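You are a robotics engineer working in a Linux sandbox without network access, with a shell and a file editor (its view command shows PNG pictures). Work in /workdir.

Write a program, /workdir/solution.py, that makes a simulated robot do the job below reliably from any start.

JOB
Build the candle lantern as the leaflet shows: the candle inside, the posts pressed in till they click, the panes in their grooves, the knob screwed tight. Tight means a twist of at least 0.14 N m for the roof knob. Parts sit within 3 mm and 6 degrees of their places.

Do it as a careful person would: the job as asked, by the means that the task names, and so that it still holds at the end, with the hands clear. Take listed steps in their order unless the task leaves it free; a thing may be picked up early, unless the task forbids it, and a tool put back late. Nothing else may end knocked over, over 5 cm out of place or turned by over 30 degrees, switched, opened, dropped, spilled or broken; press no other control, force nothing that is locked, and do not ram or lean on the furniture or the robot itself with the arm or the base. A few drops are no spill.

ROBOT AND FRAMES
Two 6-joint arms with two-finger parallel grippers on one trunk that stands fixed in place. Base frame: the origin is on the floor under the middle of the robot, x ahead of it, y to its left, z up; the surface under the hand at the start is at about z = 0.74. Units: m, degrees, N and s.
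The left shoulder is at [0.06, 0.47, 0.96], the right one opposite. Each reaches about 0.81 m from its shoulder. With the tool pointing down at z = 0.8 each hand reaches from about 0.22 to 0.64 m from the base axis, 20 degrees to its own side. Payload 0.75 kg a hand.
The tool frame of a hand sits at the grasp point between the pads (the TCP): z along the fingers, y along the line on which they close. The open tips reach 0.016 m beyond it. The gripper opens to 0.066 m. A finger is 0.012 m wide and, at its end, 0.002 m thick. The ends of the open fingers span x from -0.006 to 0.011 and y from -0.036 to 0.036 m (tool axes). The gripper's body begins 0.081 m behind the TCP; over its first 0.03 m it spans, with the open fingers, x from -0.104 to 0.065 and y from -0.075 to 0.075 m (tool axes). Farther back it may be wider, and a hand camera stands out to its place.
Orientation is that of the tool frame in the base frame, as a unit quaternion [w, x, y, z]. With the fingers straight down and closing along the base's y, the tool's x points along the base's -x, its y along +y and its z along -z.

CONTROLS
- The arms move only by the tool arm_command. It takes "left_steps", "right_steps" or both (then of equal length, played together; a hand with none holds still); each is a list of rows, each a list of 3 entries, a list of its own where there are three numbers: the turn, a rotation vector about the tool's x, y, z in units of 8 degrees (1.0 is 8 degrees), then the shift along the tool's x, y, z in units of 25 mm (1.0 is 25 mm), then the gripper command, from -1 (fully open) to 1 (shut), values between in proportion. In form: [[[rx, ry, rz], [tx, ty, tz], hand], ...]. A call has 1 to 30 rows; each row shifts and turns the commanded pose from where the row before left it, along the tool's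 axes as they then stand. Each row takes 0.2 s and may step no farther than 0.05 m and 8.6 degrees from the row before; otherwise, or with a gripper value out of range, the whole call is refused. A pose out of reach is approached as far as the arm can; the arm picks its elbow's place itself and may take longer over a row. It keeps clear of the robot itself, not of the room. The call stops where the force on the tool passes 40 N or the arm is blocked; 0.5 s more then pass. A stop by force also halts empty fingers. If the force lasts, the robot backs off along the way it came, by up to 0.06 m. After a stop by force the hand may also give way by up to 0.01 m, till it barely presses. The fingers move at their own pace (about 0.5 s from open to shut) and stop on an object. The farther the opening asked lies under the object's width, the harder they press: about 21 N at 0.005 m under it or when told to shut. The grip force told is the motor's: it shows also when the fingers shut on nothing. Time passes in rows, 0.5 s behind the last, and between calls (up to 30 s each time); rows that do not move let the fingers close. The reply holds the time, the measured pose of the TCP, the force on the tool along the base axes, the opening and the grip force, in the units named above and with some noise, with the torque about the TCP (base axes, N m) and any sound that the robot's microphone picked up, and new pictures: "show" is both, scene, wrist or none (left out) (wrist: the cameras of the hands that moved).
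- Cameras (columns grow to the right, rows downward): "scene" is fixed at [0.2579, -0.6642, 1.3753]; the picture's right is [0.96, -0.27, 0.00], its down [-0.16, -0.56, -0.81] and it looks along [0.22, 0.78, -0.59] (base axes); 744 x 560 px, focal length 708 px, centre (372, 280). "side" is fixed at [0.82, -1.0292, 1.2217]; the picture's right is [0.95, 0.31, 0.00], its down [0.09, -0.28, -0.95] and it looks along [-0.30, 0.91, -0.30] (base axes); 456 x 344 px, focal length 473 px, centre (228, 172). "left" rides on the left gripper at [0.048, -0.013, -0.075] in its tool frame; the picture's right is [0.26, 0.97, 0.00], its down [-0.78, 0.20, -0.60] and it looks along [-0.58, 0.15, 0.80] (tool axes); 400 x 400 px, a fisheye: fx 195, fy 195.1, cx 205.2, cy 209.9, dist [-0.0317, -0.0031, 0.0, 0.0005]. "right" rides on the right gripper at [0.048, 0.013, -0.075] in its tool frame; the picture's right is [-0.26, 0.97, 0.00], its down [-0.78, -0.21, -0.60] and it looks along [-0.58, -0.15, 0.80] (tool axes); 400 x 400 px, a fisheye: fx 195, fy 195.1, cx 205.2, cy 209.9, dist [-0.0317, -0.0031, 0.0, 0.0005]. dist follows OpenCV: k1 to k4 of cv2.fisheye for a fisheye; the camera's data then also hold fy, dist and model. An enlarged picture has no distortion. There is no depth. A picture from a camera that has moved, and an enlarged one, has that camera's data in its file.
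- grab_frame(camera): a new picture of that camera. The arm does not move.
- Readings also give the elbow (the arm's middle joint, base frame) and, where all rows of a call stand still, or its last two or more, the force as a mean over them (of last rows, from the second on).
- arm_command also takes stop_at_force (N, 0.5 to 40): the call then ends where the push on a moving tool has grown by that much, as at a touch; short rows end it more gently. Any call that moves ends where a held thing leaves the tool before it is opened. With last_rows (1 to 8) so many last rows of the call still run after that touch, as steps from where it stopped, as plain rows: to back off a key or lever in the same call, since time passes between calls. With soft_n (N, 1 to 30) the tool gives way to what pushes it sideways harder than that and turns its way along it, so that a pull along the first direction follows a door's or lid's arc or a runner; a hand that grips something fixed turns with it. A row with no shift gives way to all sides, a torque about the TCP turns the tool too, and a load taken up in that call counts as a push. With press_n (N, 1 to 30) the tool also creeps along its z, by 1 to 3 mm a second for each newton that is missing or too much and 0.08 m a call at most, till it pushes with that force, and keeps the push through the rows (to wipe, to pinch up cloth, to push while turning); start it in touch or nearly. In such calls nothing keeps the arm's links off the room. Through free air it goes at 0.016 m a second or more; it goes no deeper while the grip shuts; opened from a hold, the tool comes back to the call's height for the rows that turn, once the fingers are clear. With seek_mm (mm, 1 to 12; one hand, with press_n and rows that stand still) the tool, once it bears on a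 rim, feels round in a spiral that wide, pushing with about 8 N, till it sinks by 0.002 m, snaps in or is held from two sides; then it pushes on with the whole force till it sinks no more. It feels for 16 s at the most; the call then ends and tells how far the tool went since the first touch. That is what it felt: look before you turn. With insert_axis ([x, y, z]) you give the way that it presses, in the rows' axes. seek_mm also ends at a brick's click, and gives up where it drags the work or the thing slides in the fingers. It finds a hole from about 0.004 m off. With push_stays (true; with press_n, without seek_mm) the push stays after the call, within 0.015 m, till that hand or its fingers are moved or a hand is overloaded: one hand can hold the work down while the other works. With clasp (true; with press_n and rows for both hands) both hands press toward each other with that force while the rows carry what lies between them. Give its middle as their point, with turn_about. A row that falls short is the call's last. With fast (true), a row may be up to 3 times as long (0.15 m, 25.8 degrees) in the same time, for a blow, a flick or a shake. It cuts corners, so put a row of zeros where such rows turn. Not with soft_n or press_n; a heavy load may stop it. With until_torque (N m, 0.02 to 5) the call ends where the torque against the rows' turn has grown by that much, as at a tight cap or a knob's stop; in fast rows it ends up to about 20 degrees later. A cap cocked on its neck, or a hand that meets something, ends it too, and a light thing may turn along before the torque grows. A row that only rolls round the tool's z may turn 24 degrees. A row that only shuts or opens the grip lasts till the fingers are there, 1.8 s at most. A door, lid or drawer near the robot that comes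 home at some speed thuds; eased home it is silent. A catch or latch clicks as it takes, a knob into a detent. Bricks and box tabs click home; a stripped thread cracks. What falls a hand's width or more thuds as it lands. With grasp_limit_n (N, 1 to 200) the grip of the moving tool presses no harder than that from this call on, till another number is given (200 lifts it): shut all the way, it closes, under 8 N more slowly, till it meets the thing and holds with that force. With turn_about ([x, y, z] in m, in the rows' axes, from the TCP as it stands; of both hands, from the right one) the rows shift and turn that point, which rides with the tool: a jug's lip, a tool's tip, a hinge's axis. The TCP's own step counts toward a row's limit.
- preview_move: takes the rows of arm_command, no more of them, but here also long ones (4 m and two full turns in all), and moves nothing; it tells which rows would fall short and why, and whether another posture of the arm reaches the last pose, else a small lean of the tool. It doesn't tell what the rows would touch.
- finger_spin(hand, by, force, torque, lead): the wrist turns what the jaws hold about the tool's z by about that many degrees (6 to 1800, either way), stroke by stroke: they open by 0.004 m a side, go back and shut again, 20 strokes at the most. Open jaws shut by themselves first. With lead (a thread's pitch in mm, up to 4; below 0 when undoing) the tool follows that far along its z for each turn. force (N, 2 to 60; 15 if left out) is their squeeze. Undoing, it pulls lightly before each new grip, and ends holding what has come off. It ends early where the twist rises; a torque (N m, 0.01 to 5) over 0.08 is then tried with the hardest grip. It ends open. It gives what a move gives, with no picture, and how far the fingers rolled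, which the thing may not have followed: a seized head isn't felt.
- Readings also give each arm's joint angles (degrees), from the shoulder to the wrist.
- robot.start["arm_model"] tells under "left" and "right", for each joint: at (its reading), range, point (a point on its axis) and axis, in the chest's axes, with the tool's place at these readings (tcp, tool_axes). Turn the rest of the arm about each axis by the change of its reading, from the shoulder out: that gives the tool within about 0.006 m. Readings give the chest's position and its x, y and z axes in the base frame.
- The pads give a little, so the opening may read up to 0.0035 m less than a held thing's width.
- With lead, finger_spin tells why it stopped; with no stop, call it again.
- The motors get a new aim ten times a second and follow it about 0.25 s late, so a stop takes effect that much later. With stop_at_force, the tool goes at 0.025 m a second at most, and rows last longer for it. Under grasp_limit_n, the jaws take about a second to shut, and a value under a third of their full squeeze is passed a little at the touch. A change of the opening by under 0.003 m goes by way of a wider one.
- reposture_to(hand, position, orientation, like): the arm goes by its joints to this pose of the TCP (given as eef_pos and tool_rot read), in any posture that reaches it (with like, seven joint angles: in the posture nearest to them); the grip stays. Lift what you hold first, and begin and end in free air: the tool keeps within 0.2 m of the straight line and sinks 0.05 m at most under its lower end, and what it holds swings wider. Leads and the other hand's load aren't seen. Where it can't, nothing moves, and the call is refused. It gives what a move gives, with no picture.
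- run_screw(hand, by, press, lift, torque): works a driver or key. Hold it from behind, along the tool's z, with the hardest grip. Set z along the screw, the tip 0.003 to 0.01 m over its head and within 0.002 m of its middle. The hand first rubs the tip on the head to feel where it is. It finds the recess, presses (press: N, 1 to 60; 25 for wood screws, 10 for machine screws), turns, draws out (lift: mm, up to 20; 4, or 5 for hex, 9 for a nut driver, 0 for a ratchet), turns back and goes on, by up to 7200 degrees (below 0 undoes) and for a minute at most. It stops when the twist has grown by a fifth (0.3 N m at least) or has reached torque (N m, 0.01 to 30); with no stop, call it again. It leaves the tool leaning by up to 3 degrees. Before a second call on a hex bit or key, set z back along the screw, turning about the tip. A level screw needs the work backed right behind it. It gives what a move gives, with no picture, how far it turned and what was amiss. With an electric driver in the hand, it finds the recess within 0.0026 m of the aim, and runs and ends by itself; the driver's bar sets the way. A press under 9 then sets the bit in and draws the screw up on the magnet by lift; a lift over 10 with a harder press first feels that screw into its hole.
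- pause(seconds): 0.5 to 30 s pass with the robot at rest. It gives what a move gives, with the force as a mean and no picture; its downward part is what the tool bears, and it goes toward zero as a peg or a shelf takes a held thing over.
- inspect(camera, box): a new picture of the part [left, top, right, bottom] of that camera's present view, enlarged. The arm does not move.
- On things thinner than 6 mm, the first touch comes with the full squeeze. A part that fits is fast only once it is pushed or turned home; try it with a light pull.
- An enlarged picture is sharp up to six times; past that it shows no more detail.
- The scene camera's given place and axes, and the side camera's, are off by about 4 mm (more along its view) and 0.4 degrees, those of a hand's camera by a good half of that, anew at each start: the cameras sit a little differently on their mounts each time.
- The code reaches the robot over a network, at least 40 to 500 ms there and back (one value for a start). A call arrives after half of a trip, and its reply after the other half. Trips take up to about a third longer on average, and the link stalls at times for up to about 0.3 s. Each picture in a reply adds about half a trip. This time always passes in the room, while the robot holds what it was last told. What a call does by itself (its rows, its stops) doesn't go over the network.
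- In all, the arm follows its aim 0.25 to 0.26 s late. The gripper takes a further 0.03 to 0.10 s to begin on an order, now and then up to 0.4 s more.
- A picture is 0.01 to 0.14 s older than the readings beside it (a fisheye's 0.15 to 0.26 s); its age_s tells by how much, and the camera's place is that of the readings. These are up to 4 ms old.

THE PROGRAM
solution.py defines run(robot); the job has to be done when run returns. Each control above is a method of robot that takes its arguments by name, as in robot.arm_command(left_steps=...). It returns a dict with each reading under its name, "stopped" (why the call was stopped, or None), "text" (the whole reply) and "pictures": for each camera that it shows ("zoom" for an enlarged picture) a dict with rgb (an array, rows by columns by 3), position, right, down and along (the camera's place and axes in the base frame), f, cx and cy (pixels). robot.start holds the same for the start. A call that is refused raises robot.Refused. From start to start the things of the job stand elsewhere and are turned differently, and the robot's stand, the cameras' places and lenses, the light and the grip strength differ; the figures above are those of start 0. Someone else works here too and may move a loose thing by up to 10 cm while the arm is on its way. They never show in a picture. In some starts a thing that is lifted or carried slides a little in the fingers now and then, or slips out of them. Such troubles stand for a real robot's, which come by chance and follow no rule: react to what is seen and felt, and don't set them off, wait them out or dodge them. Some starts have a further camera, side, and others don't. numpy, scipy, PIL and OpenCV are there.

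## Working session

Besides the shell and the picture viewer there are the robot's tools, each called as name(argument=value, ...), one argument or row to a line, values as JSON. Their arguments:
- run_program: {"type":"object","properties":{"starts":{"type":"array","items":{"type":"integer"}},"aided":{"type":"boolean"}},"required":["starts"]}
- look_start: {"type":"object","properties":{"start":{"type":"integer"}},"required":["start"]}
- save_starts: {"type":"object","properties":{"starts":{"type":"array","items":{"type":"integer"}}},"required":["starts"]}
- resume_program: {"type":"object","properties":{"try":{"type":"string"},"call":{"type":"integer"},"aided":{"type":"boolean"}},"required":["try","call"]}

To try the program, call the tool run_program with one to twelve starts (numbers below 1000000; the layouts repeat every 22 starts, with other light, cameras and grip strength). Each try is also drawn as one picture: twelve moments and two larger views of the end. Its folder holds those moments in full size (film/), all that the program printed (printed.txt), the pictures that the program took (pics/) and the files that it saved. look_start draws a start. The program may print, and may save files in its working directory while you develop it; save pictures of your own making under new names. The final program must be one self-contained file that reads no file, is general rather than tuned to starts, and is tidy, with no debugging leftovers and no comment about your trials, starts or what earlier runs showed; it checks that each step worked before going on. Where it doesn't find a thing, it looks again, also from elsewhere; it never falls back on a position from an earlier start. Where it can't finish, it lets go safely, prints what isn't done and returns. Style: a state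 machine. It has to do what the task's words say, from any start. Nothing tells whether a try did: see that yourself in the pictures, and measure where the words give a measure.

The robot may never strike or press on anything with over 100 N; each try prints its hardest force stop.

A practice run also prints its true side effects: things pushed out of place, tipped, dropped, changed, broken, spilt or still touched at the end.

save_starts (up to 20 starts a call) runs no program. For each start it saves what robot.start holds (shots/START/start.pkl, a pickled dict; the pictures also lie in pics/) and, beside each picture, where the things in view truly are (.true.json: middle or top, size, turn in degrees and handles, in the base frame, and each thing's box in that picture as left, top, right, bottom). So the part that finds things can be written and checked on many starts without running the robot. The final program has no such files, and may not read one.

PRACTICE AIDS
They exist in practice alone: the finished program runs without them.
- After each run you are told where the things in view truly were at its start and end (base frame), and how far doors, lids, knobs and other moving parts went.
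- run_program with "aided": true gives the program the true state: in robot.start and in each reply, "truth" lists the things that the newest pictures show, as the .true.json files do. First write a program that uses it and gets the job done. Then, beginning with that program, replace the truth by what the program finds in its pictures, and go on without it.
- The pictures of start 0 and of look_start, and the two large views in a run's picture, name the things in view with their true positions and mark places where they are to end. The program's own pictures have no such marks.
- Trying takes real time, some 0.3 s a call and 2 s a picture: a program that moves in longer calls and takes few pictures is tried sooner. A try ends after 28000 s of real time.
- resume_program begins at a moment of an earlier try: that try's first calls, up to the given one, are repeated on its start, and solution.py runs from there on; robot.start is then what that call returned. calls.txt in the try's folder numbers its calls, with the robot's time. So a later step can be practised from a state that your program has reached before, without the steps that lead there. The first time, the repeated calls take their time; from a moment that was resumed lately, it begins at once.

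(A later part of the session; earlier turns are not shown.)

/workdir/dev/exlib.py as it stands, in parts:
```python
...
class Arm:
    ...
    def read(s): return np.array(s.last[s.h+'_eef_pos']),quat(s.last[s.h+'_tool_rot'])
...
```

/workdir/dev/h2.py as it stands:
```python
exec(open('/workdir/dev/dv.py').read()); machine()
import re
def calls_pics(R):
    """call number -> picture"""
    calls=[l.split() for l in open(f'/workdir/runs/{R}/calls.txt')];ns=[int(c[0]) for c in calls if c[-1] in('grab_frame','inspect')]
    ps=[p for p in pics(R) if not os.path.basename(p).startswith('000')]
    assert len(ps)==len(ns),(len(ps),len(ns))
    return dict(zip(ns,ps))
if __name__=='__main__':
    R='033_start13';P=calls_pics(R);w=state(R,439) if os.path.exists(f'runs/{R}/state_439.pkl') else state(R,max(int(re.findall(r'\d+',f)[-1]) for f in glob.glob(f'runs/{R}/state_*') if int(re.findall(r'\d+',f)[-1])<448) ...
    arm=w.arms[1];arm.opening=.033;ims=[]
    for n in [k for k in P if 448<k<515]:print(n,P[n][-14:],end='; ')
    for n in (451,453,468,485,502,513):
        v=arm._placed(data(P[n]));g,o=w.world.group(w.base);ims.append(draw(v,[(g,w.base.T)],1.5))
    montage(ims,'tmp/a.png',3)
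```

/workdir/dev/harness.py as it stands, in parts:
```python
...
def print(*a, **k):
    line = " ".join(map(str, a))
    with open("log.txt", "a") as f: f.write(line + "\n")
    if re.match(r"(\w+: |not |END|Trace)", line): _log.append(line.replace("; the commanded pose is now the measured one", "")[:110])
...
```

run_program(
  starts=[222,224,233,234,235,236,237,238,239,240,241,220],
)

```text
start 222: the program ran to its end; ended at 1095 s after 557 calls; force stops 0; side effects: none; picture: runs/048_start222/film.png
truly, at the start (base frame, m): lantern base middle [0.442, 0.034, 0.752], turned 68.0 degrees; candle socket middle [0.299, -0.071, 0.748], turned 113.0 degrees; red pillar candle middle [0.295, -0.246, 0.771], turned -87.0 degrees; amber glass pane middle [0.532, 0.209, 0.796], turned -76.0 degrees; amber glass pane middle [0.574, 0.219, 0.796], turned -76.0 degrees; amber glass pane middle [0.613, 0.228, 0.796], turned -76.0 degrees; amber glass pane middle [0.649, 0.237, 0.796], turned -76.0 degrees; top frame middle [0.464, -0.138, 0.746], turned -1.0 degrees; lantern roof middle [0.615, -0.168, 0.772], turned -163.0 degrees; lantern post middle [0.3, 0.224, 0.809], turned -65.0 degrees; lantern post middle [0.325, 0.169, 0.809], turned -65.0 degrees; lantern post middle [0.355, 0.249, 0.809], turned -65.0 degrees; lantern post middle [0.38, 0.195, 0.809], turned -65.0 degrees; roof knob middle [0.645, 0.032, 0.751], turned -47.0 degrees; post rack middle [0.34, 0.209, 0.75], turned -65.0 degrees; pane rack middle [0.592, 0.223, 0.752], turned -76.0 degrees
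truly, at the end (base frame, m): lantern base middle [0.378, 0.063, 0.752], turned 95.0 degrees; candle socket middle [0.378, 0.063, 0.768], turned -141.0 degrees; red pillar candle middle [0.378, 0.063, 0.794], turned -153.0 degrees; amber glass pane middle [0.382, 0.02, 0.814], turned 5.0 degrees; amber glass pane middle [0.422, 0.068, 0.814], turned -85.0 degrees; amber glass pane middle [0.334, 0.06, 0.814], turned -85.0 degrees; amber glass pane middle [0.373, 0.108, 0.814], turned 5.0 degrees; top frame middle [0.379, 0.064, 0.872], turned 95.0 degrees; lantern roof middle [0.379, 0.063, 0.903], turned -85.0 degrees; lantern post middle [0.426, 0.024, 0.814], turned -85.0 degrees; lantern post middle [0.418, 0.111, 0.814], turned -85.0 degrees; lantern post middle [0.338, 0.016, 0.814], turned -85.0 degrees; lantern post middle [0.33, 0.103, 0.814], turned -85.0 degrees; roof knob middle [0.379, 0.063, 0.938], turned 32.0 degrees; post rack middle [0.336, 0.212, 0.75], turned -65.0 degrees; blue t-shirt middle [0.528, -0.8, 0.742], its own corners (two of the hem, then the upper outer ends) [[0.297, -0.967, 0.742], [0.297, -0.634, 0.742], [0.643, -0.548, 0.743], [0.643, -1.052, 0.743]], the middle of its top edge [0.731, -0.8, 0.742], 100% lying open
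END filled 13 calls 557 t 1095.0 cpu 145

start 224: the program ran to its end; ended at 1212 s after 540 calls; force stops 0; side effects: none; picture: runs/048_start224/film.png
truly, at the start (base frame, m): lantern base middle [0.364, 0.06, 0.752], turned -180.0 degrees; candle socket middle [0.506, -0.01, 0.748], turned -16.0 degrees; red pillar candle middle [0.335, -0.086, 0.771], turned 21.0 degrees; amber glass pane middle [0.477, 0.213, 0.796], turned -94.0 degrees; amber glass pane middle [0.519, 0.21, 0.796], turned -94.0 degrees; amber glass pane middle [0.559, 0.207, 0.796], turned -94.0 degrees; amber glass pane middle [0.596, 0.205, 0.796], turned -94.0 degrees; top frame middle [0.444, -0.13, 0.746], turned 4.0 degrees; lantern roof middle [0.591, -0.169, 0.772], turned -87.0 degrees; lantern post middle [0.345, 0.225, 0.809], turned -90.0 degrees; lantern post middle [0.345, 0.165, 0.809], turned -90.0 degrees; lantern post middle [0.405, 0.225, 0.809], turned -90.0 degrees; lantern post middle [0.405, 0.165, 0.809], turned -90.0 degrees; roof knob middle [0.619, 0.105, 0.751], turned -24.0 degrees; post rack middle [0.375, 0.195, 0.75], turned -90.0 degrees; pane rack middle [0.538, 0.209, 0.752], turned -94.0 degrees
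truly, at the end (base frame, m): lantern base middle [0.364, 0.06, 0.752], turned -180.0 degrees; candle socket middle [0.364, 0.061, 0.768], turned -30.0 degrees; red pillar candle middle [0.364, 0.061, 0.794], turned -16.0 degrees; amber glass pane middle [0.364, 0.016, 0.814], turned 0.0 degrees; amber glass pane middle [0.408, 0.06, 0.814], turned -89.0 degrees; amber glass pane middle [0.319, 0.061, 0.814], turned -90.0 degrees; amber glass pane middle [0.364, 0.104, 0.814], turned 0.0 degrees; top frame middle [0.364, 0.061, 0.872], turned -90.0 degrees; lantern roof middle [0.364, 0.061, 0.903], turned -91.0 degrees; lantern post middle [0.408, 0.017, 0.814], turned -180.0 degrees; lantern post middle [0.32, 0.016, 0.814], turned -90.0 degrees; lantern post middle [0.408, 0.105, 0.814], turned -180.0 degrees; lantern post middle [0.32, 0.104, 0.814], turned -180.0 degrees; roof knob middle [0.364, 0.061, 0.938], turned 84.0 degrees; blue t-shirt middle [0.529, -0.8, 0.742], its own corners (two of the hem, then the upper outer ends) [[0.297, -0.966, 0.742], [0.297, -0.633, 0.742], [0.643, -0.547, 0.743], [0.644, -1.052, 0.743]], the middle of its top edge [0.731, -0.8, 0.742], 100% lying open; post rack middle [0.37, 0.199, 0.75], turned -91.0 degrees
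fetch: the frame is not where it was
END filled 13 calls 540 t 1211.5 cpu 156

start 233: the program ran to its end; ended at 1905 s after 881 calls; force stops 2, the hardest at 40 N; side effects: none; picture: runs/048_start233/film.png
truly, at the start (base frame, m): lantern base middle [0.526, 0.1, 0.752], turned 8.0 degrees; candle socket middle [0.289, -0.032, 0.748], turned -90.0 degrees; red pillar candle middle [0.299, -0.135, 0.771], turned -65.0 degrees; amber glass pane middle [0.436, 0.263, 0.796], turned -86.0 degrees; amber glass pane middle [0.479, 0.266, 0.796], turned -86.0 degrees; amber glass pane middle [0.519, 0.269, 0.796], turned -86.0 degrees; amber glass pane middle [0.556, 0.272, 0.796], turned -86.0 degrees; top frame middle [0.401, -0.107, 0.746], turned -93.0 degrees; lantern roof middle [0.574, -0.124, 0.772], turned -79.0 degrees; lantern post middle [0.303, 0.257, 0.809], turned -90.0 degrees; lantern post middle [0.304, 0.197, 0.809], turned -90.0 degrees; lantern post middle [0.363, 0.257, 0.809], turned -90.0 degrees; lantern post middle [0.364, 0.197, 0.809], turned -90.0 degrees; roof knob middle [0.405, 0.093, 0.751], turned 65.0 degrees; pane rack middle [0.498, 0.268, 0.752], turned -86.0 degrees; post rack middle [0.333, 0.227, 0.75], turned -90.0 degrees
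truly, at the end (base frame, m): lantern base middle [0.368, 0.108, 0.752], turned -20.0 degrees; candle socket middle [0.367, 0.109, 0.768], turned -72.0 degrees; red pillar candle middle [0.367, 0.109, 0.794], turned -172.0 degrees; amber glass pane middle [0.437, 0.252, 0.765], turned -176.0 degrees; amber glass pane middle [0.326, 0.123, 0.814], turned -110.0 degrees; amber glass pane middle [0.352, 0.067, 0.814], turned -20.0 degrees; amber glass pane middle [0.382, 0.149, 0.814], turned -20.0 degrees; top frame middle [0.367, 0.108, 0.872], turned -20.0 degrees; lantern roof middle [0.366, 0.108, 0.903], turned -20.0 degrees; lantern post middle [0.394, 0.052, 0.814], turned 159.0 degrees; lantern post middle [0.311, 0.082, 0.814], turned -110.0 degrees; lantern post middle [0.424, 0.135, 0.814], turned 160.0 degrees; lantern post middle [0.341, 0.165, 0.814], turned 160.0 degrees; roof knob middle [0.366, 0.108, 0.938], turned 36.0 degrees; post rack middle [0.33, 0.273, 0.75], turned -87.0 degrees; blue t-shirt middle [0.478, -0.75, 0.742], its own corners (two of the hem, then the upper outer ends) [[0.247, -0.917, 0.742], [0.247, -0.584, 0.742], [0.593, -0.498, 0.743], [0.593, -1.002, 0.743]], the middle of its top edge [0.681, -0.75, 0.742], 100% lying open
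retry: pane 2
align: the pane does not come to rest over its place
fetch: the fingers missed the pane
decide: no way found to go on with the pane
END filled 13 calls 881 t 1905.2 cpu 147

start 234: the program ran to its end; ended at 1275 s after 643 calls; force stops 0; side effects: none; picture: runs/048_start234/film.png
truly, at the start (base frame, m): lantern base middle [0.484, 0.031, 0.752], turned -77.0 degrees; candle socket middle [0.296, -0.21, 0.748], turned -68.0 degrees; red pillar candle middle [0.326, 0.07, 0.771], turned -125.0 degrees; amber glass pane middle [0.527, 0.183, 0.796], turned -78.0 degrees; amber glass pane middle [0.569, 0.192, 0.796], turned -78.0 degrees; amber glass pane middle [0.608, 0.2, 0.796], turned -78.0 degrees; amber glass pane middle [0.644, 0.208, 0.796], turned -78.0 degrees; top frame middle [0.439, -0.159, 0.746], turned -96.0 degrees; lantern roof middle [0.601, -0.168, 0.772], turned 175.0 degrees; lantern post middle [0.342, 0.221, 0.809], turned -54.0 degrees; lantern post middle [0.377, 0.172, 0.809], turned -54.0 degrees; lantern post middle [0.39, 0.256, 0.809], turned -54.0 degrees; lantern post middle [0.425, 0.207, 0.809], turned -54.0 degrees; roof knob middle [0.662, 0.094, 0.751], turned -39.0 degrees; post rack middle [0.384, 0.214, 0.75], turned -54.0 degrees; pane rack middle [0.587, 0.196, 0.752], turned -78.0 degrees
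truly, at the end (base frame, m): lantern base middle [0.345, 0.042, 0.752], turned -95.0 degrees; candle socket middle [0.345, 0.042, 0.768], turned -151.0 degrees; red pillar candle middle [0.345, 0.042, 0.794], turned -80.0 degrees; amber glass pane middle [0.34, -0.001, 0.814], turned -5.0 degrees; amber glass pane middle [0.388, 0.038, 0.814], turned -95.0 degrees; amber glass pane middle [0.3, 0.045, 0.814], turned -95.0 degrees; amber glass pane middle [0.349, 0.085, 0.814], turned -5.0 degrees; top frame middle [0.344, 0.042, 0.872], turned -96.0 degrees; lantern roof middle [0.344, 0.042, 0.903], turned 173.0 degrees; lantern post middle [0.385, -0.006, 0.814], turned -95.0 degrees; lantern post middle [0.392, 0.082, 0.814], turned -5.0 degrees; lantern post middle [0.297, 0.002, 0.814], turned -95.0 degrees; lantern post middle [0.305, 0.089, 0.814], turned -95.0 degrees; roof knob middle [0.344, 0.042, 0.938], turned 39.0 degrees; post rack middle [0.383, 0.215, 0.75], turned -55.0 degrees; blue t-shirt middle [0.528, -0.8, 0.742], its own corners (two of the hem, then the upper outer ends) [[0.297, -0.967, 0.742], [0.297, -0.634, 0.742], [0.643, -0.548, 0.743], [0.643, -1.052, 0.743]], the middle of its top edge [0.731, -0.8, 0.742], 100% lying open
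drag: the base is not where it was
END filled 13 calls 643 t 1275.3 cpu 169

start 235: the program ran to its end; ended at 1370 s after 657 calls; force stops 0; side effects: none; picture: runs/048_start235/film.png
truly, at the start (base frame, m): lantern base middle [0.487, 0.008, 0.752], turned -6.0 degrees; candle socket middle [0.359, -0.126, 0.748], turned 61.0 degrees; red pillar candle middle [0.353, 0.025, 0.771], turned -36.0 degrees; amber glass pane middle [0.545, 0.164, 0.796], turned -96.0 degrees; amber glass pane middle [0.587, 0.159, 0.796], turned -96.0 degrees; amber glass pane middle [0.627, 0.155, 0.796], turned -96.0 degrees; amber glass pane middle [0.664, 0.151, 0.796], turned -96.0 degrees; top frame middle [0.48, -0.166, 0.746], turned -81.0 degrees; lantern roof middle [0.657, -0.184, 0.772], turned -160.0 degrees; lantern post middle [0.412, 0.232, 0.809], turned -80.0 degrees; lantern post middle [0.423, 0.173, 0.809], turned -80.0 degrees; lantern post middle [0.471, 0.242, 0.809], turned -80.0 degrees; lantern post middle [0.482, 0.183, 0.809], turned -80.0 degrees; roof knob middle [0.342, 0.121, 0.751], turned 146.0 degrees; post rack middle [0.447, 0.208, 0.75], turned -80.0 degrees; pane rack middle [0.606, 0.157, 0.752], turned -96.0 degrees
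truly, at the end (base frame, m): lantern base middle [0.375, 0.059, 0.752], turned -7.0 degrees; candle socket middle [0.375, 0.059, 0.768], turned 23.0 degrees; red pillar candle middle [0.375, 0.058, 0.794], turned -43.0 degrees; amber glass pane middle [0.419, 0.053, 0.814], turned -97.0 degrees; amber glass pane middle [0.37, 0.014, 0.814], turned -7.0 degrees; amber glass pane middle [0.331, 0.063, 0.814], turned -97.0 degrees; amber glass pane middle [0.38, 0.102, 0.814], turned -7.0 degrees; top frame middle [0.375, 0.059, 0.872], turned -8.0 degrees; lantern roof middle [0.375, 0.059, 0.903], turned -99.0 degrees; lantern post middle [0.413, 0.01, 0.814], turned 173.0 degrees; lantern post middle [0.424, 0.097, 0.814], turned -7.0 degrees; lantern post middle [0.326, 0.02, 0.814], turned 173.0 degrees; lantern post middle [0.337, 0.108, 0.814], turned 173.0 degrees; roof knob middle [0.375, 0.059, 0.938], turned 168.0 degrees; post rack middle [0.413, 0.206, 0.75], turned -87.0 degrees; blue t-shirt middle [0.578, -0.8, 0.742], its own corners (two of the hem, then the upper outer ends) [[0.347, -0.967, 0.742], [0.347, -0.634, 0.742], [0.693, -0.548, 0.743], [0.693, -1.052, 0.743]], the middle of its top edge [0.781, -0.8, 0.742], 100% lying open
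retry: post 1
retry: post 2
retry: post 3
END filled 13 calls 657 t 1370.2 cpu 151

start 236: the program ran to its end; ended at 1431 s after 689 calls; force stops 0; side effects: none; picture: runs/048_start236/film.png
truly, at the start (base frame, m): lantern base middle [0.559, 0.033, 0.752], turned -40.0 degrees; candle socket middle [0.355, -0.005, 0.748], turned -70.0 degrees; red pillar candle middle [0.335, -0.24, 0.771], turned -7.0 degrees; amber glass pane middle [0.47, 0.221, 0.796], turned -87.0 degrees; amber glass pane middle [0.512, 0.223, 0.796], turned -87.0 degrees; amber glass pane middle [0.552, 0.225, 0.796], turned -87.0 degrees; amber glass pane middle [0.589, 0.227, 0.796], turned -87.0 degrees; top frame middle [0.458, -0.154, 0.746], turned 103.0 degrees; lantern roof middle [0.597, -0.14, 0.772], turned -90.0 degrees; lantern post middle [0.343, 0.167, 0.809], turned -125.0 degrees; lantern post middle [0.308, 0.118, 0.809], turned -125.0 degrees; lantern post middle [0.392, 0.132, 0.809], turned -125.0 degrees; lantern post middle [0.357, 0.083, 0.809], turned -125.0 degrees; roof knob middle [0.68, 0.317, 0.751], turned 0.0 degrees; pane rack middle [0.531, 0.224, 0.752], turned -87.0 degrees; post rack middle [0.35, 0.125, 0.75], turned -125.0 degrees
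truly, at the end (base frame, m): lantern base middle [0.306, -0.014, 0.752], turned -84.0 degrees; candle socket middle [0.306, -0.014, 0.768], turned -103.0 degrees; red pillar candle middle [0.307, -0.013, 0.794], turned 13.0 degrees; amber glass pane middle [0.35, -0.011, 0.814], turned -84.0 degrees; amber glass pane middle [0.262, -0.018, 0.814], turned -84.0 degrees; amber glass pane middle [0.302, 0.03, 0.814], turned 5.0 degrees; amber glass pane middle [0.31, -0.059, 0.814], turned 6.0 degrees; top frame middle [0.306, -0.014, 0.872], turned -175.0 degrees; lantern roof middle [0.305, -0.013, 0.903], turned -85.0 degrees; lantern post middle [0.354, -0.054, 0.814], turned -174.0 degrees; lantern post middle [0.266, -0.062, 0.814], turned -175.0 degrees; lantern post middle [0.345, 0.034, 0.814], turned -175.0 degrees; lantern post middle [0.258, 0.025, 0.814], turned -174.0 degrees; roof knob middle [0.305, -0.013, 0.938], turned 150.0 degrees; blue t-shirt middle [0.529, -0.8, 0.742], its own corners (two of the hem, then the upper outer ends) [[0.297, -0.966, 0.742], [0.297, -0.633, 0.742], [0.643, -0.547, 0.743], [0.644, -1.052, 0.743]], the middle of its top edge [0.731, -0.8, 0.742], 100% lying open; post rack middle [0.35, 0.156, 0.75], turned -119.0 degrees
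carry: the right arm stopped in row 16 (right hand): the held thing left the tool
retry: post 1
retry: post 1
retry: post 1
END filled 13 calls 689 t 1431.1 cpu 156

start 237: the program ran to its end; ended at 1033 s after 538 calls; force stops 0; side effects: none; picture: runs/048_start237/film.png
truly, at the start (base frame, m): lantern base middle [0.447, 0.016, 0.752], turned -98.0 degrees; candle socket middle [0.315, 0.024, 0.748], turned -34.0 degrees; red pillar candle middle [0.3, -0.053, 0.771], turned -44.0 degrees; amber glass pane middle [0.516, 0.21, 0.796], turned -65.0 degrees; amber glass pane middle [0.554, 0.228, 0.796], turned -65.0 degrees; amber glass pane middle [0.591, 0.245, 0.796], turned -65.0 degrees; amber glass pane middle [0.624, 0.26, 0.796], turned -65.0 degrees; top frame middle [0.35, -0.185, 0.746], turned 112.0 degrees; lantern roof middle [0.515, -0.178, 0.772], turned -100.0 degrees; lantern post middle [0.316, 0.253, 0.809], turned -84.0 degrees; lantern post middle [0.323, 0.193, 0.809], turned -84.0 degrees; lantern post middle [0.376, 0.259, 0.809], turned -84.0 degrees; lantern post middle [0.382, 0.2, 0.809], turned -84.0 degrees; roof knob middle [0.614, 0.107, 0.751], turned 46.0 degrees; post rack middle [0.349, 0.226, 0.75], turned -84.0 degrees; pane rack middle [0.571, 0.236, 0.752], turned -65.0 degrees
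truly, at the end (base frame, m): lantern base middle [0.411, 0.09, 0.752], turned -71.0 degrees; candle socket middle [0.411, 0.09, 0.768], turned -23.0 degrees; red pillar candle middle [0.411, 0.09, 0.794], turned -35.0 degrees; amber glass pane middle [0.425, 0.048, 0.814], turned 19.0 degrees; amber glass pane middle [0.453, 0.104, 0.814], turned -71.0 degrees; amber glass pane middle [0.369, 0.077, 0.814], turned -71.0 degrees; amber glass pane middle [0.397, 0.131, 0.814], turned 19.0 degrees; top frame middle [0.41, 0.091, 0.872], turned 109.0 degrees; lantern roof middle [0.41, 0.091, 0.903], turned 18.0 degrees; lantern post middle [0.467, 0.063, 0.814], turned -161.0 degrees; lantern post middle [0.438, 0.146, 0.814], turned -71.0 degrees; lantern post middle [0.383, 0.035, 0.814], turned -161.0 degrees; lantern post middle [0.355, 0.118, 0.814], turned -161.0 degrees; roof knob middle [0.41, 0.091, 0.938], turned 155.0 degrees; post rack middle [0.348, 0.228, 0.75], turned -84.0 degrees; blue t-shirt middle [0.528, -0.8, 0.742], its own corners (two of the hem, then the upper outer ends) [[0.297, -0.967, 0.742], [0.297, -0.634, 0.742], [0.643, -0.548, 0.743], [0.643, -1.052, 0.743]], the middle of its top edge [0.731, -0.8, 0.742], 100% lying open
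END filled 13 calls 538 t 1033.0 cpu 142

start 238: the program ran to its end; ended at 1119 s after 552 calls; force stops 0; side effects: none; picture: runs/048_start238/film.png
truly, at the start (base frame, m): lantern base middle [0.495, 0.023, 0.752], turned 111.0 degrees; candle socket middle [0.309, 0.053, 0.748], turned -160.0 degrees; red pillar candle middle [0.302, -0.157, 0.771], turned -30.0 degrees; amber glass pane middle [0.502, 0.27, 0.796], turned -119.0 degrees; amber glass pane middle [0.539, 0.25, 0.796], turned -119.0 degrees; amber glass pane middle [0.574, 0.23, 0.796], turned -119.0 degrees; amber glass pane middle [0.607, 0.212, 0.796], turned -119.0 degrees; top frame middle [0.425, -0.145, 0.746], turned -79.0 degrees; lantern roof middle [0.584, -0.148, 0.772], turned 92.0 degrees; lantern post middle [0.326, 0.271, 0.809], turned -91.0 degrees; lantern post middle [0.325, 0.211, 0.809], turned -91.0 degrees; lantern post middle [0.386, 0.27, 0.809], turned -91.0 degrees; lantern post middle [0.385, 0.21, 0.809], turned -91.0 degrees; roof knob middle [0.287, -0.014, 0.751], turned 74.0 degrees; pane rack middle [0.556, 0.241, 0.752], turned -119.0 degrees; post rack middle [0.355, 0.241, 0.75], turned -91.0 degrees
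truly, at the end (base frame, m): lantern base middle [0.415, 0.091, 0.752], turned 109.0 degrees; candle socket middle [0.414, 0.091, 0.768], turned -144.0 degrees; red pillar candle middle [0.414, 0.091, 0.794], turned -78.0 degrees; amber glass pane middle [0.43, 0.049, 0.814], turned -161.0 degrees; amber glass pane middle [0.456, 0.106, 0.814], turned 109.0 degrees; amber glass pane middle [0.373, 0.077, 0.814], turned 110.0 degrees; amber glass pane middle [0.4, 0.133, 0.814], turned -161.0 degrees; top frame middle [0.414, 0.092, 0.872], turned -161.0 degrees; lantern roof middle [0.414, 0.092, 0.903], turned 108.0 degrees; lantern post middle [0.471, 0.064, 0.814], turned -161.0 degrees; lantern post middle [0.388, 0.035, 0.814], turned -160.0 degrees; lantern post middle [0.442, 0.147, 0.814], turned -161.0 degrees; lantern post middle [0.359, 0.118, 0.814], turned -160.0 degrees; roof knob middle [0.414, 0.092, 0.938], turned -147.0 degrees; post rack middle [0.352, 0.243, 0.75], turned -91.0 degrees; blue t-shirt middle [0.528, -0.8, 0.742], its own corners (two of the hem, then the upper outer ends) [[0.297, -0.967, 0.742], [0.297, -0.634, 0.742], [0.643, -0.548, 0.743], [0.643, -1.052, 0.743]], the middle of its top edge [0.731, -0.8, 0.742], 100% lying open
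END filled 13 calls 552 t 1119.4 cpu 150

start 239: the program ran to its end; ended at 1320 s after 658 calls; force stops 0; side effects: none; picture: runs/048_start239/film.png
truly, at the start (base frame, m): lantern base middle [0.528, 0.041, 0.752], turned 94.0 degrees; candle socket middle [0.341, -0.195, 0.748], turned 142.0 degrees; red pillar candle middle [0.573, -0.237, 0.771], turned 85.0 degrees; amber glass pane middle [0.482, 0.213, 0.796], turned -66.0 degrees; amber glass pane middle [0.521, 0.23, 0.796], turned -66.0 degrees; amber glass pane middle [0.558, 0.246, 0.796], turned -66.0 degrees; amber glass pane middle [0.592, 0.261, 0.796], turned -66.0 degrees; top frame middle [0.452, -0.136, 0.746], turned -86.0 degrees; lantern roof middle [0.592, -0.133, 0.772], turned -86.0 degrees; lantern post middle [0.297, 0.141, 0.809], turned -72.0 degrees; lantern post middle [0.316, 0.084, 0.809], turned -72.0 degrees; lantern post middle [0.355, 0.159, 0.809], turned -72.0 degrees; lantern post middle [0.373, 0.102, 0.809], turned -72.0 degrees; roof knob middle [0.308, 0.004, 0.751], turned -161.0 degrees; post rack middle [0.335, 0.121, 0.75], turned -72.0 degrees; pane rack middle [0.538, 0.237, 0.752], turned -66.0 degrees
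truly, at the end (base frame, m): lantern base middle [0.332, 0.007, 0.752], turned 91.0 degrees; candle socket middle [0.333, 0.008, 0.768], turned 125.0 degrees; red pillar candle middle [0.333, 0.008, 0.794], turned 126.0 degrees; amber glass pane middle [0.333, -0.037, 0.814], turned 1.0 degrees; amber glass pane middle [0.376, 0.008, 0.814], turned -89.0 degrees; amber glass pane middle [0.288, 0.007, 0.814], turned -89.0 degrees; amber glass pane middle [0.332, 0.051, 0.814], turned 1.0 degrees; top frame middle [0.332, 0.007, 0.872], turned 0.0 degrees; lantern roof middle [0.332, 0.007, 0.903], turned -91.0 degrees; lantern post middle [0.377, -0.036, 0.814], turned -89.0 degrees; lantern post middle [0.376, 0.052, 0.814], turned -89.0 degrees; lantern post middle [0.289, -0.037, 0.814], turned -89.0 degrees; lantern post middle [0.288, 0.051, 0.814], turned -89.0 degrees; roof knob middle [0.332, 0.007, 0.938], turned 26.0 degrees; blue t-shirt middle [0.528, -0.8, 0.742], its own corners (two of the hem, then the upper outer ends) [[0.297, -0.967, 0.742], [0.297, -0.634, 0.742], [0.643, -0.548, 0.743], [0.643, -1.052, 0.743]], the middle of its top edge [0.731, -0.8, 0.742], 100% lying open; post rack middle [0.335, 0.158, 0.75], turned -78.0 degrees
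retry: pane 1
fetch: the hand does not get to the frame
END filled 13 calls 658 t 1320.0 cpu 160

start 240: the program ran to its end; ended at 1489 s after 679 calls; force stops 1, the hardest at 40 N; side effects: none; picture: runs/048_start240/film.png
truly, at the start (base frame, m): lantern base middle [0.497, 0.022, 0.752], turned 105.0 degrees; candle socket middle [0.346, -0.041, 0.748], turned 33.0 degrees; red pillar candle middle [0.356, 0.037, 0.771], turned 129.0 degrees; amber glass pane middle [0.488, 0.193, 0.796], turned -82.0 degrees; amber glass pane middle [0.531, 0.199, 0.796], turned -82.0 degrees; amber glass pane middle [0.57, 0.205, 0.796], turned -82.0 degrees; amber glass pane middle [0.607, 0.21, 0.796], turned -82.0 degrees; top frame middle [0.409, -0.184, 0.746], turned 35.0 degrees; lantern roof middle [0.587, -0.158, 0.772], turned -48.0 degrees; lantern post middle [0.323, 0.203, 0.809], turned -93.0 degrees; lantern post middle [0.32, 0.143, 0.809], turned -93.0 degrees; lantern post middle [0.383, 0.201, 0.809], turned -93.0 degrees; lantern post middle [0.38, 0.141, 0.809], turned -93.0 degrees; roof knob middle [0.614, 0.0, 0.751], turned 70.0 degrees; post rack middle [0.352, 0.172, 0.75], turned -93.0 degrees; pane rack middle [0.549, 0.201, 0.752], turned -82.0 degrees
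truly, at the end (base frame, m): lantern base middle [0.346, 0.011, 0.752], turned 85.0 degrees; candle socket middle [0.346, 0.011, 0.768], turned 8.0 degrees; red pillar candle middle [0.347, 0.011, 0.794], turned 56.0 degrees; amber glass pane middle [0.341, -0.032, 0.814], turned -5.0 degrees; amber glass pane middle [0.389, 0.008, 0.814], turned -95.0 degrees; amber glass pane middle [0.302, 0.016, 0.814], turned -95.0 degrees; amber glass pane middle [0.35, 0.055, 0.814], turned -5.0 degrees; top frame middle [0.345, 0.012, 0.872], turned 85.0 degrees; lantern roof middle [0.345, 0.012, 0.903], turned -7.0 degrees; lantern post middle [0.385, -0.037, 0.814], turned 175.0 degrees; lantern post middle [0.298, -0.028, 0.814], turned -95.0 degrees; lantern post middle [0.394, 0.051, 0.814], turned -95.0 degrees; lantern post middle [0.306, 0.059, 0.814], turned 175.0 degrees; roof knob middle [0.345, 0.012, 0.938], turned 162.0 degrees; blue t-shirt middle [0.528, -0.8, 0.742], its own corners (two of the hem, then the upper outer ends) [[0.297, -0.967, 0.742], [0.297, -0.634, 0.742], [0.643, -0.548, 0.743], [0.643, -1.052, 0.743]], the middle of its top edge [0.731, -0.8, 0.742], 100% lying open; post rack middle [0.349, 0.176, 0.75], turned -93.0 degrees
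examine: the right arm stopped in row 16 (right hand): the force on the tool passed its limit at 40 N (the rea
examine: no way found to set the knob upright
drag: the base did not follow
retry: roof 1
END filled 13 calls 679 t 1489.1 cpu 164

start 241: the program ran to its end; ended at 1329 s after 598 calls; force stops 0; side effects: none; picture: runs/048_start241/film.png
truly, at the start (base frame, m): lantern base middle [0.633, -0.087, 0.752], turned 166.0 degrees; candle socket middle [0.424, 0.13, 0.748], turned 162.0 degrees; red pillar candle middle [0.332, 0.039, 0.771], turned 107.0 degrees; amber glass pane middle [0.529, 0.279, 0.796], turned -98.0 degrees; amber glass pane middle [0.571, 0.273, 0.796], turned -98.0 degrees; amber glass pane middle [0.611, 0.267, 0.796], turned -98.0 degrees; amber glass pane middle [0.648, 0.262, 0.796], turned -98.0 degrees; top frame middle [0.455, -0.115, 0.746], turned -9.0 degrees; lantern roof middle [0.58, 0.095, 0.772], turned -111.0 degrees; lantern post middle [0.402, 0.311, 0.809], turned -116.0 degrees; lantern post middle [0.376, 0.257, 0.809], turned -116.0 degrees; lantern post middle [0.456, 0.285, 0.809], turned -116.0 degrees; lantern post middle [0.429, 0.231, 0.809], turned -116.0 degrees; roof knob middle [0.704, 0.235, 0.751], turned -3.0 degrees; post rack middle [0.416, 0.271, 0.75], turned -116.0 degrees; pane rack middle [0.59, 0.27, 0.752], turned -98.0 degrees
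truly, at the end (base frame, m): lantern base middle [0.379, 0.026, 0.752], turned 150.0 degrees; candle socket middle [0.38, 0.026, 0.768], turned 150.0 degrees; red pillar candle middle [0.38, 0.025, 0.794], turned 107.0 degrees; amber glass pane middle [0.357, -0.011, 0.814], turned -30.0 degrees; amber glass pane middle [0.402, 0.065, 0.814], turned -30.0 degrees; amber glass pane middle [0.342, 0.049, 0.814], turned -120.0 degrees; amber glass pane middle [0.417, 0.004, 0.814], turned -120.0 degrees; top frame middle [0.485, -0.2, 0.767], turned -99.0 degrees; lantern roof middle [0.58, 0.095, 0.772], turned -111.0 degrees; lantern post middle [0.395, -0.034, 0.814], turned -120.0 degrees; lantern post middle [0.44, 0.042, 0.814], turned -120.0 degrees; lantern post middle [0.319, 0.01, 0.814], turned -121.0 degrees; lantern post middle [0.364, 0.086, 0.814], turned -120.0 degrees; roof knob middle [0.704, 0.235, 0.751], turned -3.0 degrees; post rack middle [0.41, 0.274, 0.75], turned -116.0 degrees; blue t-shirt middle [0.578, -0.75, 0.742], its own corners (two of the hem, then the upper outer ends) [[0.347, -0.917, 0.742], [0.347, -0.584, 0.742], [0.693, -0.498, 0.743], [0.693, -1.002, 0.743]], the middle of its top edge [0.781, -0.75, 0.742], 100% lying open
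fetch: the frame is not where it was
fetch: the frame is not where it was
fetch: the frame is not where it was
not done: frame, roof, knob
END filled 10 calls 598 t 1328.8 cpu 204

start 220: the program ran to its end; ended at 1577 s after 683 calls; force stops 0; side effects: none; picture: runs/048_start220/film.png
truly, at the start (base frame, m): lantern base middle [0.436, 0.013, 0.752], turned -84.0 degrees; candle socket middle [0.302, -0.066, 0.748], turned 42.0 degrees; red pillar candle middle [0.311, 0.079, 0.771], turned 78.0 degrees; amber glass pane middle [0.499, 0.182, 0.796], turned -95.0 degrees; amber glass pane middle [0.542, 0.178, 0.796], turned -95.0 degrees; amber glass pane middle [0.582, 0.174, 0.796], turned -95.0 degrees; amber glass pane middle [0.619, 0.171, 0.796], turned -95.0 degrees; top frame middle [0.432, -0.177, 0.746], turned 41.0 degrees; lantern roof middle [0.618, -0.126, 0.772], turned -75.0 degrees; lantern post middle [0.308, 0.251, 0.809], turned -101.0 degrees; lantern post middle [0.296, 0.192, 0.809], turned -101.0 degrees; lantern post middle [0.366, 0.24, 0.809], turned -101.0 degrees; lantern post middle [0.355, 0.181, 0.809], turned -101.0 degrees; roof knob middle [0.561, 0.072, 0.751], turned -149.0 degrees; post rack middle [0.331, 0.216, 0.75], turned -101.0 degrees; pane rack middle [0.56, 0.176, 0.752], turned -95.0 degrees
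truly, at the end (base frame, m): lantern base middle [0.372, 0.055, 0.752], turned -98.0 degrees; candle socket middle [0.372, 0.055, 0.768], turned 115.0 degrees; red pillar candle middle [0.373, 0.054, 0.794], turned 91.0 degrees; amber glass pane middle [0.365, 0.011, 0.814], turned -8.0 degrees; amber glass pane middle [0.416, 0.049, 0.814], turned -98.0 degrees; amber glass pane middle [0.329, 0.06, 0.814], turned -98.0 degrees; amber glass pane middle [0.379, 0.097, 0.814], turned -8.0 degrees; top frame middle [0.372, 0.055, 0.872], turned -9.0 degrees; lantern roof middle [0.372, 0.055, 0.903], turned -10.0 degrees; lantern post middle [0.409, 0.005, 0.814], turned -8.0 degrees; lantern post middle [0.422, 0.092, 0.814], turned -98.0 degrees; lantern post middle [0.322, 0.017, 0.814], turned 172.0 degrees; lantern post middle [0.335, 0.104, 0.814], turned -98.0 degrees; roof knob middle [0.372, 0.055, 0.938], turned 5.0 degrees; post rack middle [0.329, 0.217, 0.75], turned -101.0 degrees; blue t-shirt middle [0.528, -0.8, 0.742], its own corners (two of the hem, then the upper outer ends) [[0.297, -0.967, 0.742], [0.297, -0.634, 0.742], [0.643, -0.548, 0.743], [0.643, -1.052, 0.743]], the middle of its top edge [0.731, -0.8, 0.742], 100% lying open
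fetch: the candle is not where it was
retry: pane 1
retry: pane 2
retry: pane 3
END filled 13 calls 683 t 1576.6 cpu 191
```

```bash
cd /workdir; grep -n "== state\|^[a-z_]*: \|plan " runs/048_start233/log.txt | cut -c1-170 | sed -n 1,200p | awk 'NR>14' | head -70
```

```text
228:== state 234 decide t=567.2 cpu=102
230:  plan post seat 0.99 left [355.6 198.5 834.0] yaw 0.0 lean [0. 0.] -> [340.4 111.7 838.0] yaw 90.0 lean [0. 0.]
252:== state 255 decide t=606.6 cpu=103
254:  plan pane seat 0.66 left [435.9 258.8 820.0] yaw 0.0 lean [0. 0.] -> [399.2 32.4 838.0] yaw 0.0 lean [0. 0.]
294:retry: pane 1
314:insert: the left arm stopped in row 11 (left hand): the force on the tool passed its limit at 40 N (the readings are from after the stop); the commanded pose is now t
315:== state 309 recover t=702.8 cpu=108
341:insert: the left arm stopped in row 12 (left hand): the force on the tool passed its limit at 40 N (the readings are from after the stop); the commanded pose is now t
342:== state 341 recover t=773.4 cpu=109
368:retry: pane 2
383:retry: pane 3
397:retry: pane 4
408:retry: pane 5
420:align: the pane does not come to rest over its place
421:== state 419 recover t=931.4 cpu=113
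444:== state 446 decide t=993.1 cpu=114
446:  plan pane seat 0.64 left [435.1 259.5 820.0] yaw -85.8 lean [ 0.7 -9.9] -> [400.1 30.4 838.0] yaw 7.5 lean [9.9 1.3]
483:retry: pane 1
500:retry: pane 2
511:align: the pane does not come to rest over its place
512:== state 507 recover t=1099.1 cpu=119
540:== state 538 decide t=1181.3 cpu=135
542:  plan pane seat 0.92 left [434.9 259.2 820.0] yaw 0.0 lean [0. 0.] -> [405.0 88.8 838.0] yaw 0.0 lean [0. 0.]
547:fetch: the fingers missed the pane
548:== state 545 recover t=1193.8 cpu=135
558:== state 565 decide t=1240.0 cpu=137
560:  plan pane seat 0.92 left [474.9 261.8 820.0] yaw 0.0 lean [0. 0.] -> [405.0 89.1 838.0] yaw 0.0 lean [0. 0.]
588:== state 596 decide t=1301.8 cpu=138
590:  plan pane seat 0.91 left [514.8 264.8 820.0] yaw 0.0 lean [0. 0.] -> [350.8 64.7 838.0] yaw -90.0 lean [0. 0.]
624:== state 628 decide t=1362.3 cpu=139
626:  plan pane seat 0.95 left [554.9 266.7 820.0] yaw 0.0 lean [0. 0.] -> [380.9 147.2 838.0] yaw 166.0 lean [0. 0.]
655:== state 657 decide t=1416.6 cpu=141
656:decide: no way found to go on with the pane
657:== state 657 recover t=1416.6 cpu=141
667:== state 676 decide t=1461.5 cpu=142
669:  plan pane seat 0.57 left [405.0 89.3 838.0] yaw -110.5 lean [-3.5 -9.3] -> [322.6 120.1 838.0] yaw -110.5 lean [-3.5 -9.3]
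698:== state 709 decide t=1526.0 cpu=143
700:  plan frame seat 0.68 right [393.5 -65.2 758.0] yaw -3.4 lean [28.6 -1.7] -> [321.4 116.8 884.0] yaw 69.6 lean [10.  26.9]
727:== state 737 decide t=1583.8 cpu=144
731:  plan roof seat 0.65 right [565.8 -129.4 792.9] yaw 10.6 lean [28.2  5.3] -> [362.6 102.3 923.9] yaw 69.6 lean [10.  26.9]
752:== state 764 decide t=1633.0 cpu=144
754:  plan knob seat 0.97 left [381.9 351.9 762.5] yaw 0.0 lean [0. 0.] -> [364.0 106.0 948.5] yaw 45.0 lean [0. 0.]
811:== state 860 decide t=1850.6 cpu=146
```

```bash
cd /workdir; n=$(grep -n "plan frame" runs/048_start241/log.txt | head -1 | cut -d: -f1); sed -n "$n,\$p" runs/048_start241/log.txt | grep -v "^  review\|settle\|  other" | cut -c1-170 | head -70
```

```text
  plan frame table 0.99 right [407.1 -107.1 758.5] yaw 90.0 lean [0. 0.] -> [485.5 -161.5 758.5] yaw 0.0 lean [0. 0.]
  track frame 0.83 0.66 236 [-0.48  0.56  0.33] [-0.03  0.   -0.03]
  pinch frame miss [-0.9 -0.2  0.1] opening 21.3
  hold 0.91 0.73 157 [ 0.14  1.04 -0.9 ] [ 0.21 -0.26 -0.07] 21.3
-- carry #72 t=241.6
-- align #73 t=247.7
  hold 0.75 0.69 151 [ 0.19  1.27 -3.29] [1.34 0.49 0.11] 21.8
   slid? 0.72 0.69 [ 0.14  1.34 -3.96] [0.89 1.02 0.12]
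-- insert #75 t=250.6
  lower 0.0 push 4: [0.87 0.73 2.3 ] [ 0.37 -0.21 -0.38] [ 0.3 -0.8 15.3] 23.0
-- release #76 t=253.1
  track frame 0.39 0.34 203 [-1.12  2.21  1.23] [-0.12  0.02 -1.22]
release: the frame is not where it was
== state 80 recover t=257.9 cpu=130
  search frame 0.46/0.32 [484.2 -201.7 741.3] yaw 84.1 lean [-0.  -0.1]
  seek frame 0.11 1730 [ 4.68 -1.36  3.23] [-2.37 -4.25 -3.46]
  seek frame 0.4 1608 [-0.73  1.65  6.45] [-2.69  0.05 -2.99]
  find frame [(0.46, None), (0.13, None), (0.42, None)]
== state 99 decide t=303.0 cpu=139
-- fetch #99 t=303.0
  plan candle table 0.98 left [326.5 40.7 779.0] yaw 90.0 lean [0. 0.] -> [323.7 179.7 779.0] yaw 0.0 lean [0. 0.]
  track candle 0.75 0.69 137 [ 0.77  0.61 -0.04] [-0.   -0.01  0.8 ]
  pinch candle miss [ 0.  -1.1  1.9] opening 37.7
  hold 0.74 0.62 150 [ 0.65  0.91 -1.37] [-0.01 -0.2  -0.  ] 37.7
   slid? 0.73 0.62 [ 0.86  0.88 -1.82] [ 0.01 -0.39 -0.  ]
-- carry #110 t=338.7
-- align #111 t=343.4
  hold 0.75 0.6 149 [ 0.5   0.7  -1.32] [-0.05 -0.23 -0.  ] 37.7
   slid? 0.63 0.61 [ 2.54  0.22 -2.99] [-0.11 -3.25 -0.  ]
-- insert #115 t=349.2
  lower 0.0 push 4: [1.34 0.81 1.23] [ 0.25 -0.29  0.37] [ 0.6 -1.8 11.5] 37.7
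-- release #116 t=351.7
  track candle 0.9 0.74 138 [1.42 0.69 0.02] [-0. -0.  0.]
== state 120 decide t=357.0 cpu=142
-- drag #120 t=357.0
  drag base [-259.225   115.4896  -15.    ] merit 0.37 right [-3.0 44.9 37.9] yaw 0.0 lean [28.6  0. ]
  track base 0.93 0.74 215 [-0.27  1.26  0.49] [-0.03 -0.03  0.03]
  pinch base miss [-2.2 -1.4 -1.4] opening 42.0
    haul 27 [-8.   4.9  0. ] [0. 0. 0.] 6 [18.5 10.2  2.4] 42.2
    haul 26 [-13.8  11.1   0.5] [-2.3  1.4  0. ] 6.0 [22.7  9.8  1.9] 42.3
    haul 25 [-17.1  16.4   0.5] [-6.1  4.5  0. ] 6.0 [22.2  6.2  1.7] 42.3
    haul 24 [-20.   19.9   0.3] [-10.9   9.1   0. ] 4.0 [21.8  2.4  2. ] 42.2
    haul 24 [-13.7  16.5   0. ] [-16.4  14.6   0. ] 2.0 [14.3 -3.3  2.7] 42.2
    haul 23 [-16.   16.7   0. ] [-15.9  15.2   0. ] 0.0 [14.7 -1.  -1.2] 42.2
    haul 22 [-13.8  14.2  -0. ] [-15.8  15.3   0. ] 0.0 [17.3 -1.2  1.2] 42.2
    haul 21 [-13.4  14.   -0. ] [-15.7  15.4   0. ] 0.0 [13.4 -0.1 -1.4] 42.3
    haul 20 [-12.5  12.5  -0.1] [-15.6  15.5   0. ] 0.0 [ 9.6 -3.6 -1.8] 42.3
    haul 19 [-13.6  11.    0. ] [-15.6  15.5   0. ] 0.0 [17.8  1.1  0.9] 42.2
    haul 18 [-14.2  11.6  -0.1] [-15.9  15.2   0. ] 0.0 [14.1 -0.7  1.4] 42.3
    haul 17 [-12.7   9.9  -0.1] [-16.1  15.    0. ] 0.0 [14.9  3.  -1.4] 42.3
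    haul 16 [-12.5   9.8   0. ] [-16.3  14.7   0. ] 0.0 [14.5 -1.2  3.6] 42.3
    haul 15 [-13.5  10.6   0.1] [-16.5  14.5   0. ] 0.0 [13.6 -0.9  1.4] 42.3
    haul 14 [-13.3  10.   -0.1] [-16.7  14.4   0. ] 0.0 [14.9  2.9 -3.6] 42.3
    haul 13 [-11.    8.6  -0.1] [-16.8  14.2   0. ] 0.0 [14.6  1.4  0.5] 42.2
    haul 12 [-13.4   9.4  -0.2] [-16.9  14.1   0. ] 0.0 [13.8 -1.   2.2] 42.2
    haul 11 [-12.1   8.5  -0.2] [-17.1  13.8   0. ] 0.0 [17.1  4.1 -4. ] 42.3
    haul 10 [-11.6   7.2  -0.1] [-17.3  13.6   0. ] 0.0 [14.   3.   0.5] 42.2
    haul 9 [-14.5   8.2  -0.2] [-17.5  13.4   0. ] 0.0 [10.7 -0.9  3.4] 42.3
    haul 8 [-11.4   6.4  -0.3] [-17.8  12.9   0. ] 0.0 [11.2  3.3 -2.1] 42.2
    haul 7 [-10.8   6.2  -0. ] [-18.   12.6   0. ] 0.0 [13.8  4.7  0.4] 42.2
    haul 6 [-13.    7.6  -0.1] [-18.2  12.4   0. ] 0.0 [14.   3.4 -1.4] 42.2
    haul 5 [-10.4   5.5  -0.1] [-18.3  12.2   0. ] 0.0 [12.3  1.5  2.8] 42.2
    haul 4 [-9.5  4.6 -0.1] [-18.5  12.    0. ] 0.0 [ 9.5  4.2 -3.3] 42.2
    haul 3 [-7.2  3.3 -0.4] [-18.6  11.7   0. ] 0.0 [ 8.7  2.2 -2.2] 42.2
    haul 2 [-9.3  4.1 -0.4] [-18.8  11.5   0. ] 0.0 [ 8.  -1.9  5.9] 42.2
    haul 1 [-8.2  3.5 -0.5] [-19.   11.2   0. ] 0.0 [ 9.  -0.2  0.3] 42.2
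    haul 1 [-8.2  3.5 -0.5] [-19.1  10.9   0. ] 0.0 [9.8 1.8 2.5] 42.0
    haul 1 [-8.2  3.5 -0.5] [-19.2  10.7   0. ] 0.0 [10.2 -0.5  4.1] 42.0
    haul 1 [-8.2  3.4 -0.5] [-19.3  10.5   0. ] 0.0 [ 9.3 -0.5  3.3] 42.0
    haul 1 [-8.   3.5 -0.5] [-19.4  10.3   0. ] 0.0 [ 6.  -5.3  1.9] 42.0
```

```bash
cd /workdir; sed -n 30,66p runs/048_start241/log.txt | grep -v "settle" | cut -c1-150; cat runs/048_start241/v00*.txt 2>/dev/null; ls runs/048_start241/*.jpg | head -3; python3 - <<'E'
exec(open('/workdir/dev/h2.py').read().split("if __name__")[0])
P=calls_pics('048_start241');print({k:os.path.basename(v)[:-4] for k,v in P.items() if 66<k<100})
E
```

```text
  search knob 0.52/0.30 [699.3 236.9 739.9] yaw 0.0 lean [-0. -0.]
  search knob 0.61/0.48 [701.7 240.1 739.9] yaw -127.6 lean [0. 0.]
  seek knob 0.48 1072 [ 0.55  2.07 -0.61] [ 6.85 -1.56  0.63]
  find knob [(0.52, None), (0.61, None), (0.49, None)]
  supports {'base': 0.92, 'frame': 0.95, 'roof': 0.82, 'post rack': 0.78, 'pane rack': 0.9, 'candle': 0.81, 'socket': 0.79, 'knob': 0.7}
left [-0.8  0.2 -0.1  2.6  2.  -2.2  0.5 -0.9  2.5  0.1 -0.1 -0.   1.2 -2.6 -2.3  0.1 -0.2 -0.2]
right [-0.2 -0.1 -0.   0.8  1.8  5.3  2.1 -1.5  1.2  0.2  0.1 -0.  -0.   0.6  0.7  0.1 -0.   0.1]
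  edge 0.292 0.83 0.29
== state 48 decide t=157.7 cpu=123
-- examine #48 t=157.7
  stance 0 (1.51, -15)
  stance 90 (0.61, -15)
== state 55 decide t=202.1 cpu=125
-- examine #55 t=202.1
  stance 0 (1.36, -130)
  stance 90 (0.73, -11)
  stance 61 (0.82, 152)
  stance 180 (1.02, -132)
== state 61 decide t=212.9 cpu=126
-- fetch #61 t=212.9
  plan frame table 0.99 right [407.1 -107.1 758.5] yaw 90.0 lean [0. 0.] -> [485.5 -161.5 758.5] yaw 0.0 lean [0. 0.]
  track frame 0.83 0.66 236 [-0.48  0.56  0.33] [-0.03  0.   -0.03]
  other base 0.7 93
  other roof 0.71 111
  other post rack 0.57 358
  other pane rack 0.52 259
  pinch frame miss [-0.9 -0.2  0.1] opening 21.3
  hold 0.91 0.73 157 [ 0.14  1.04 -0.9 ] [ 0.21 -0.26 -0.07] 21.3
-- carry #72 t=241.6
-- align #73 t=247.7
  hold 0.75 0.69 151 [ 0.19  1.27 -3.29] [1.34 0.49 0.11] 21.8
   slid? 0.72 0.69 [ 0.14  1.34 -3.96] [0.89 1.02 0.12]
-- insert #75 t=250.6
  lower 0.0 push 4: [0.87 0.73 2.3 ] [ 0.37 -0.21 -0.38] [ 0.3 -0.8 15.3] 23.0
-- release #76 t=253.1
runs/048_start241/v001.jpg
runs/048_start241/v002.jpg
runs/048_start241/v003.jpg
{72: '092_right', 74: '095_right', 80: '101_right', 85: '107_scene', 86: '108_zoom', 88: '110_left', 90: '112_left', 92: '114_left', 95: '118_right', 97: '120_right', 99: '122_right'}
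```

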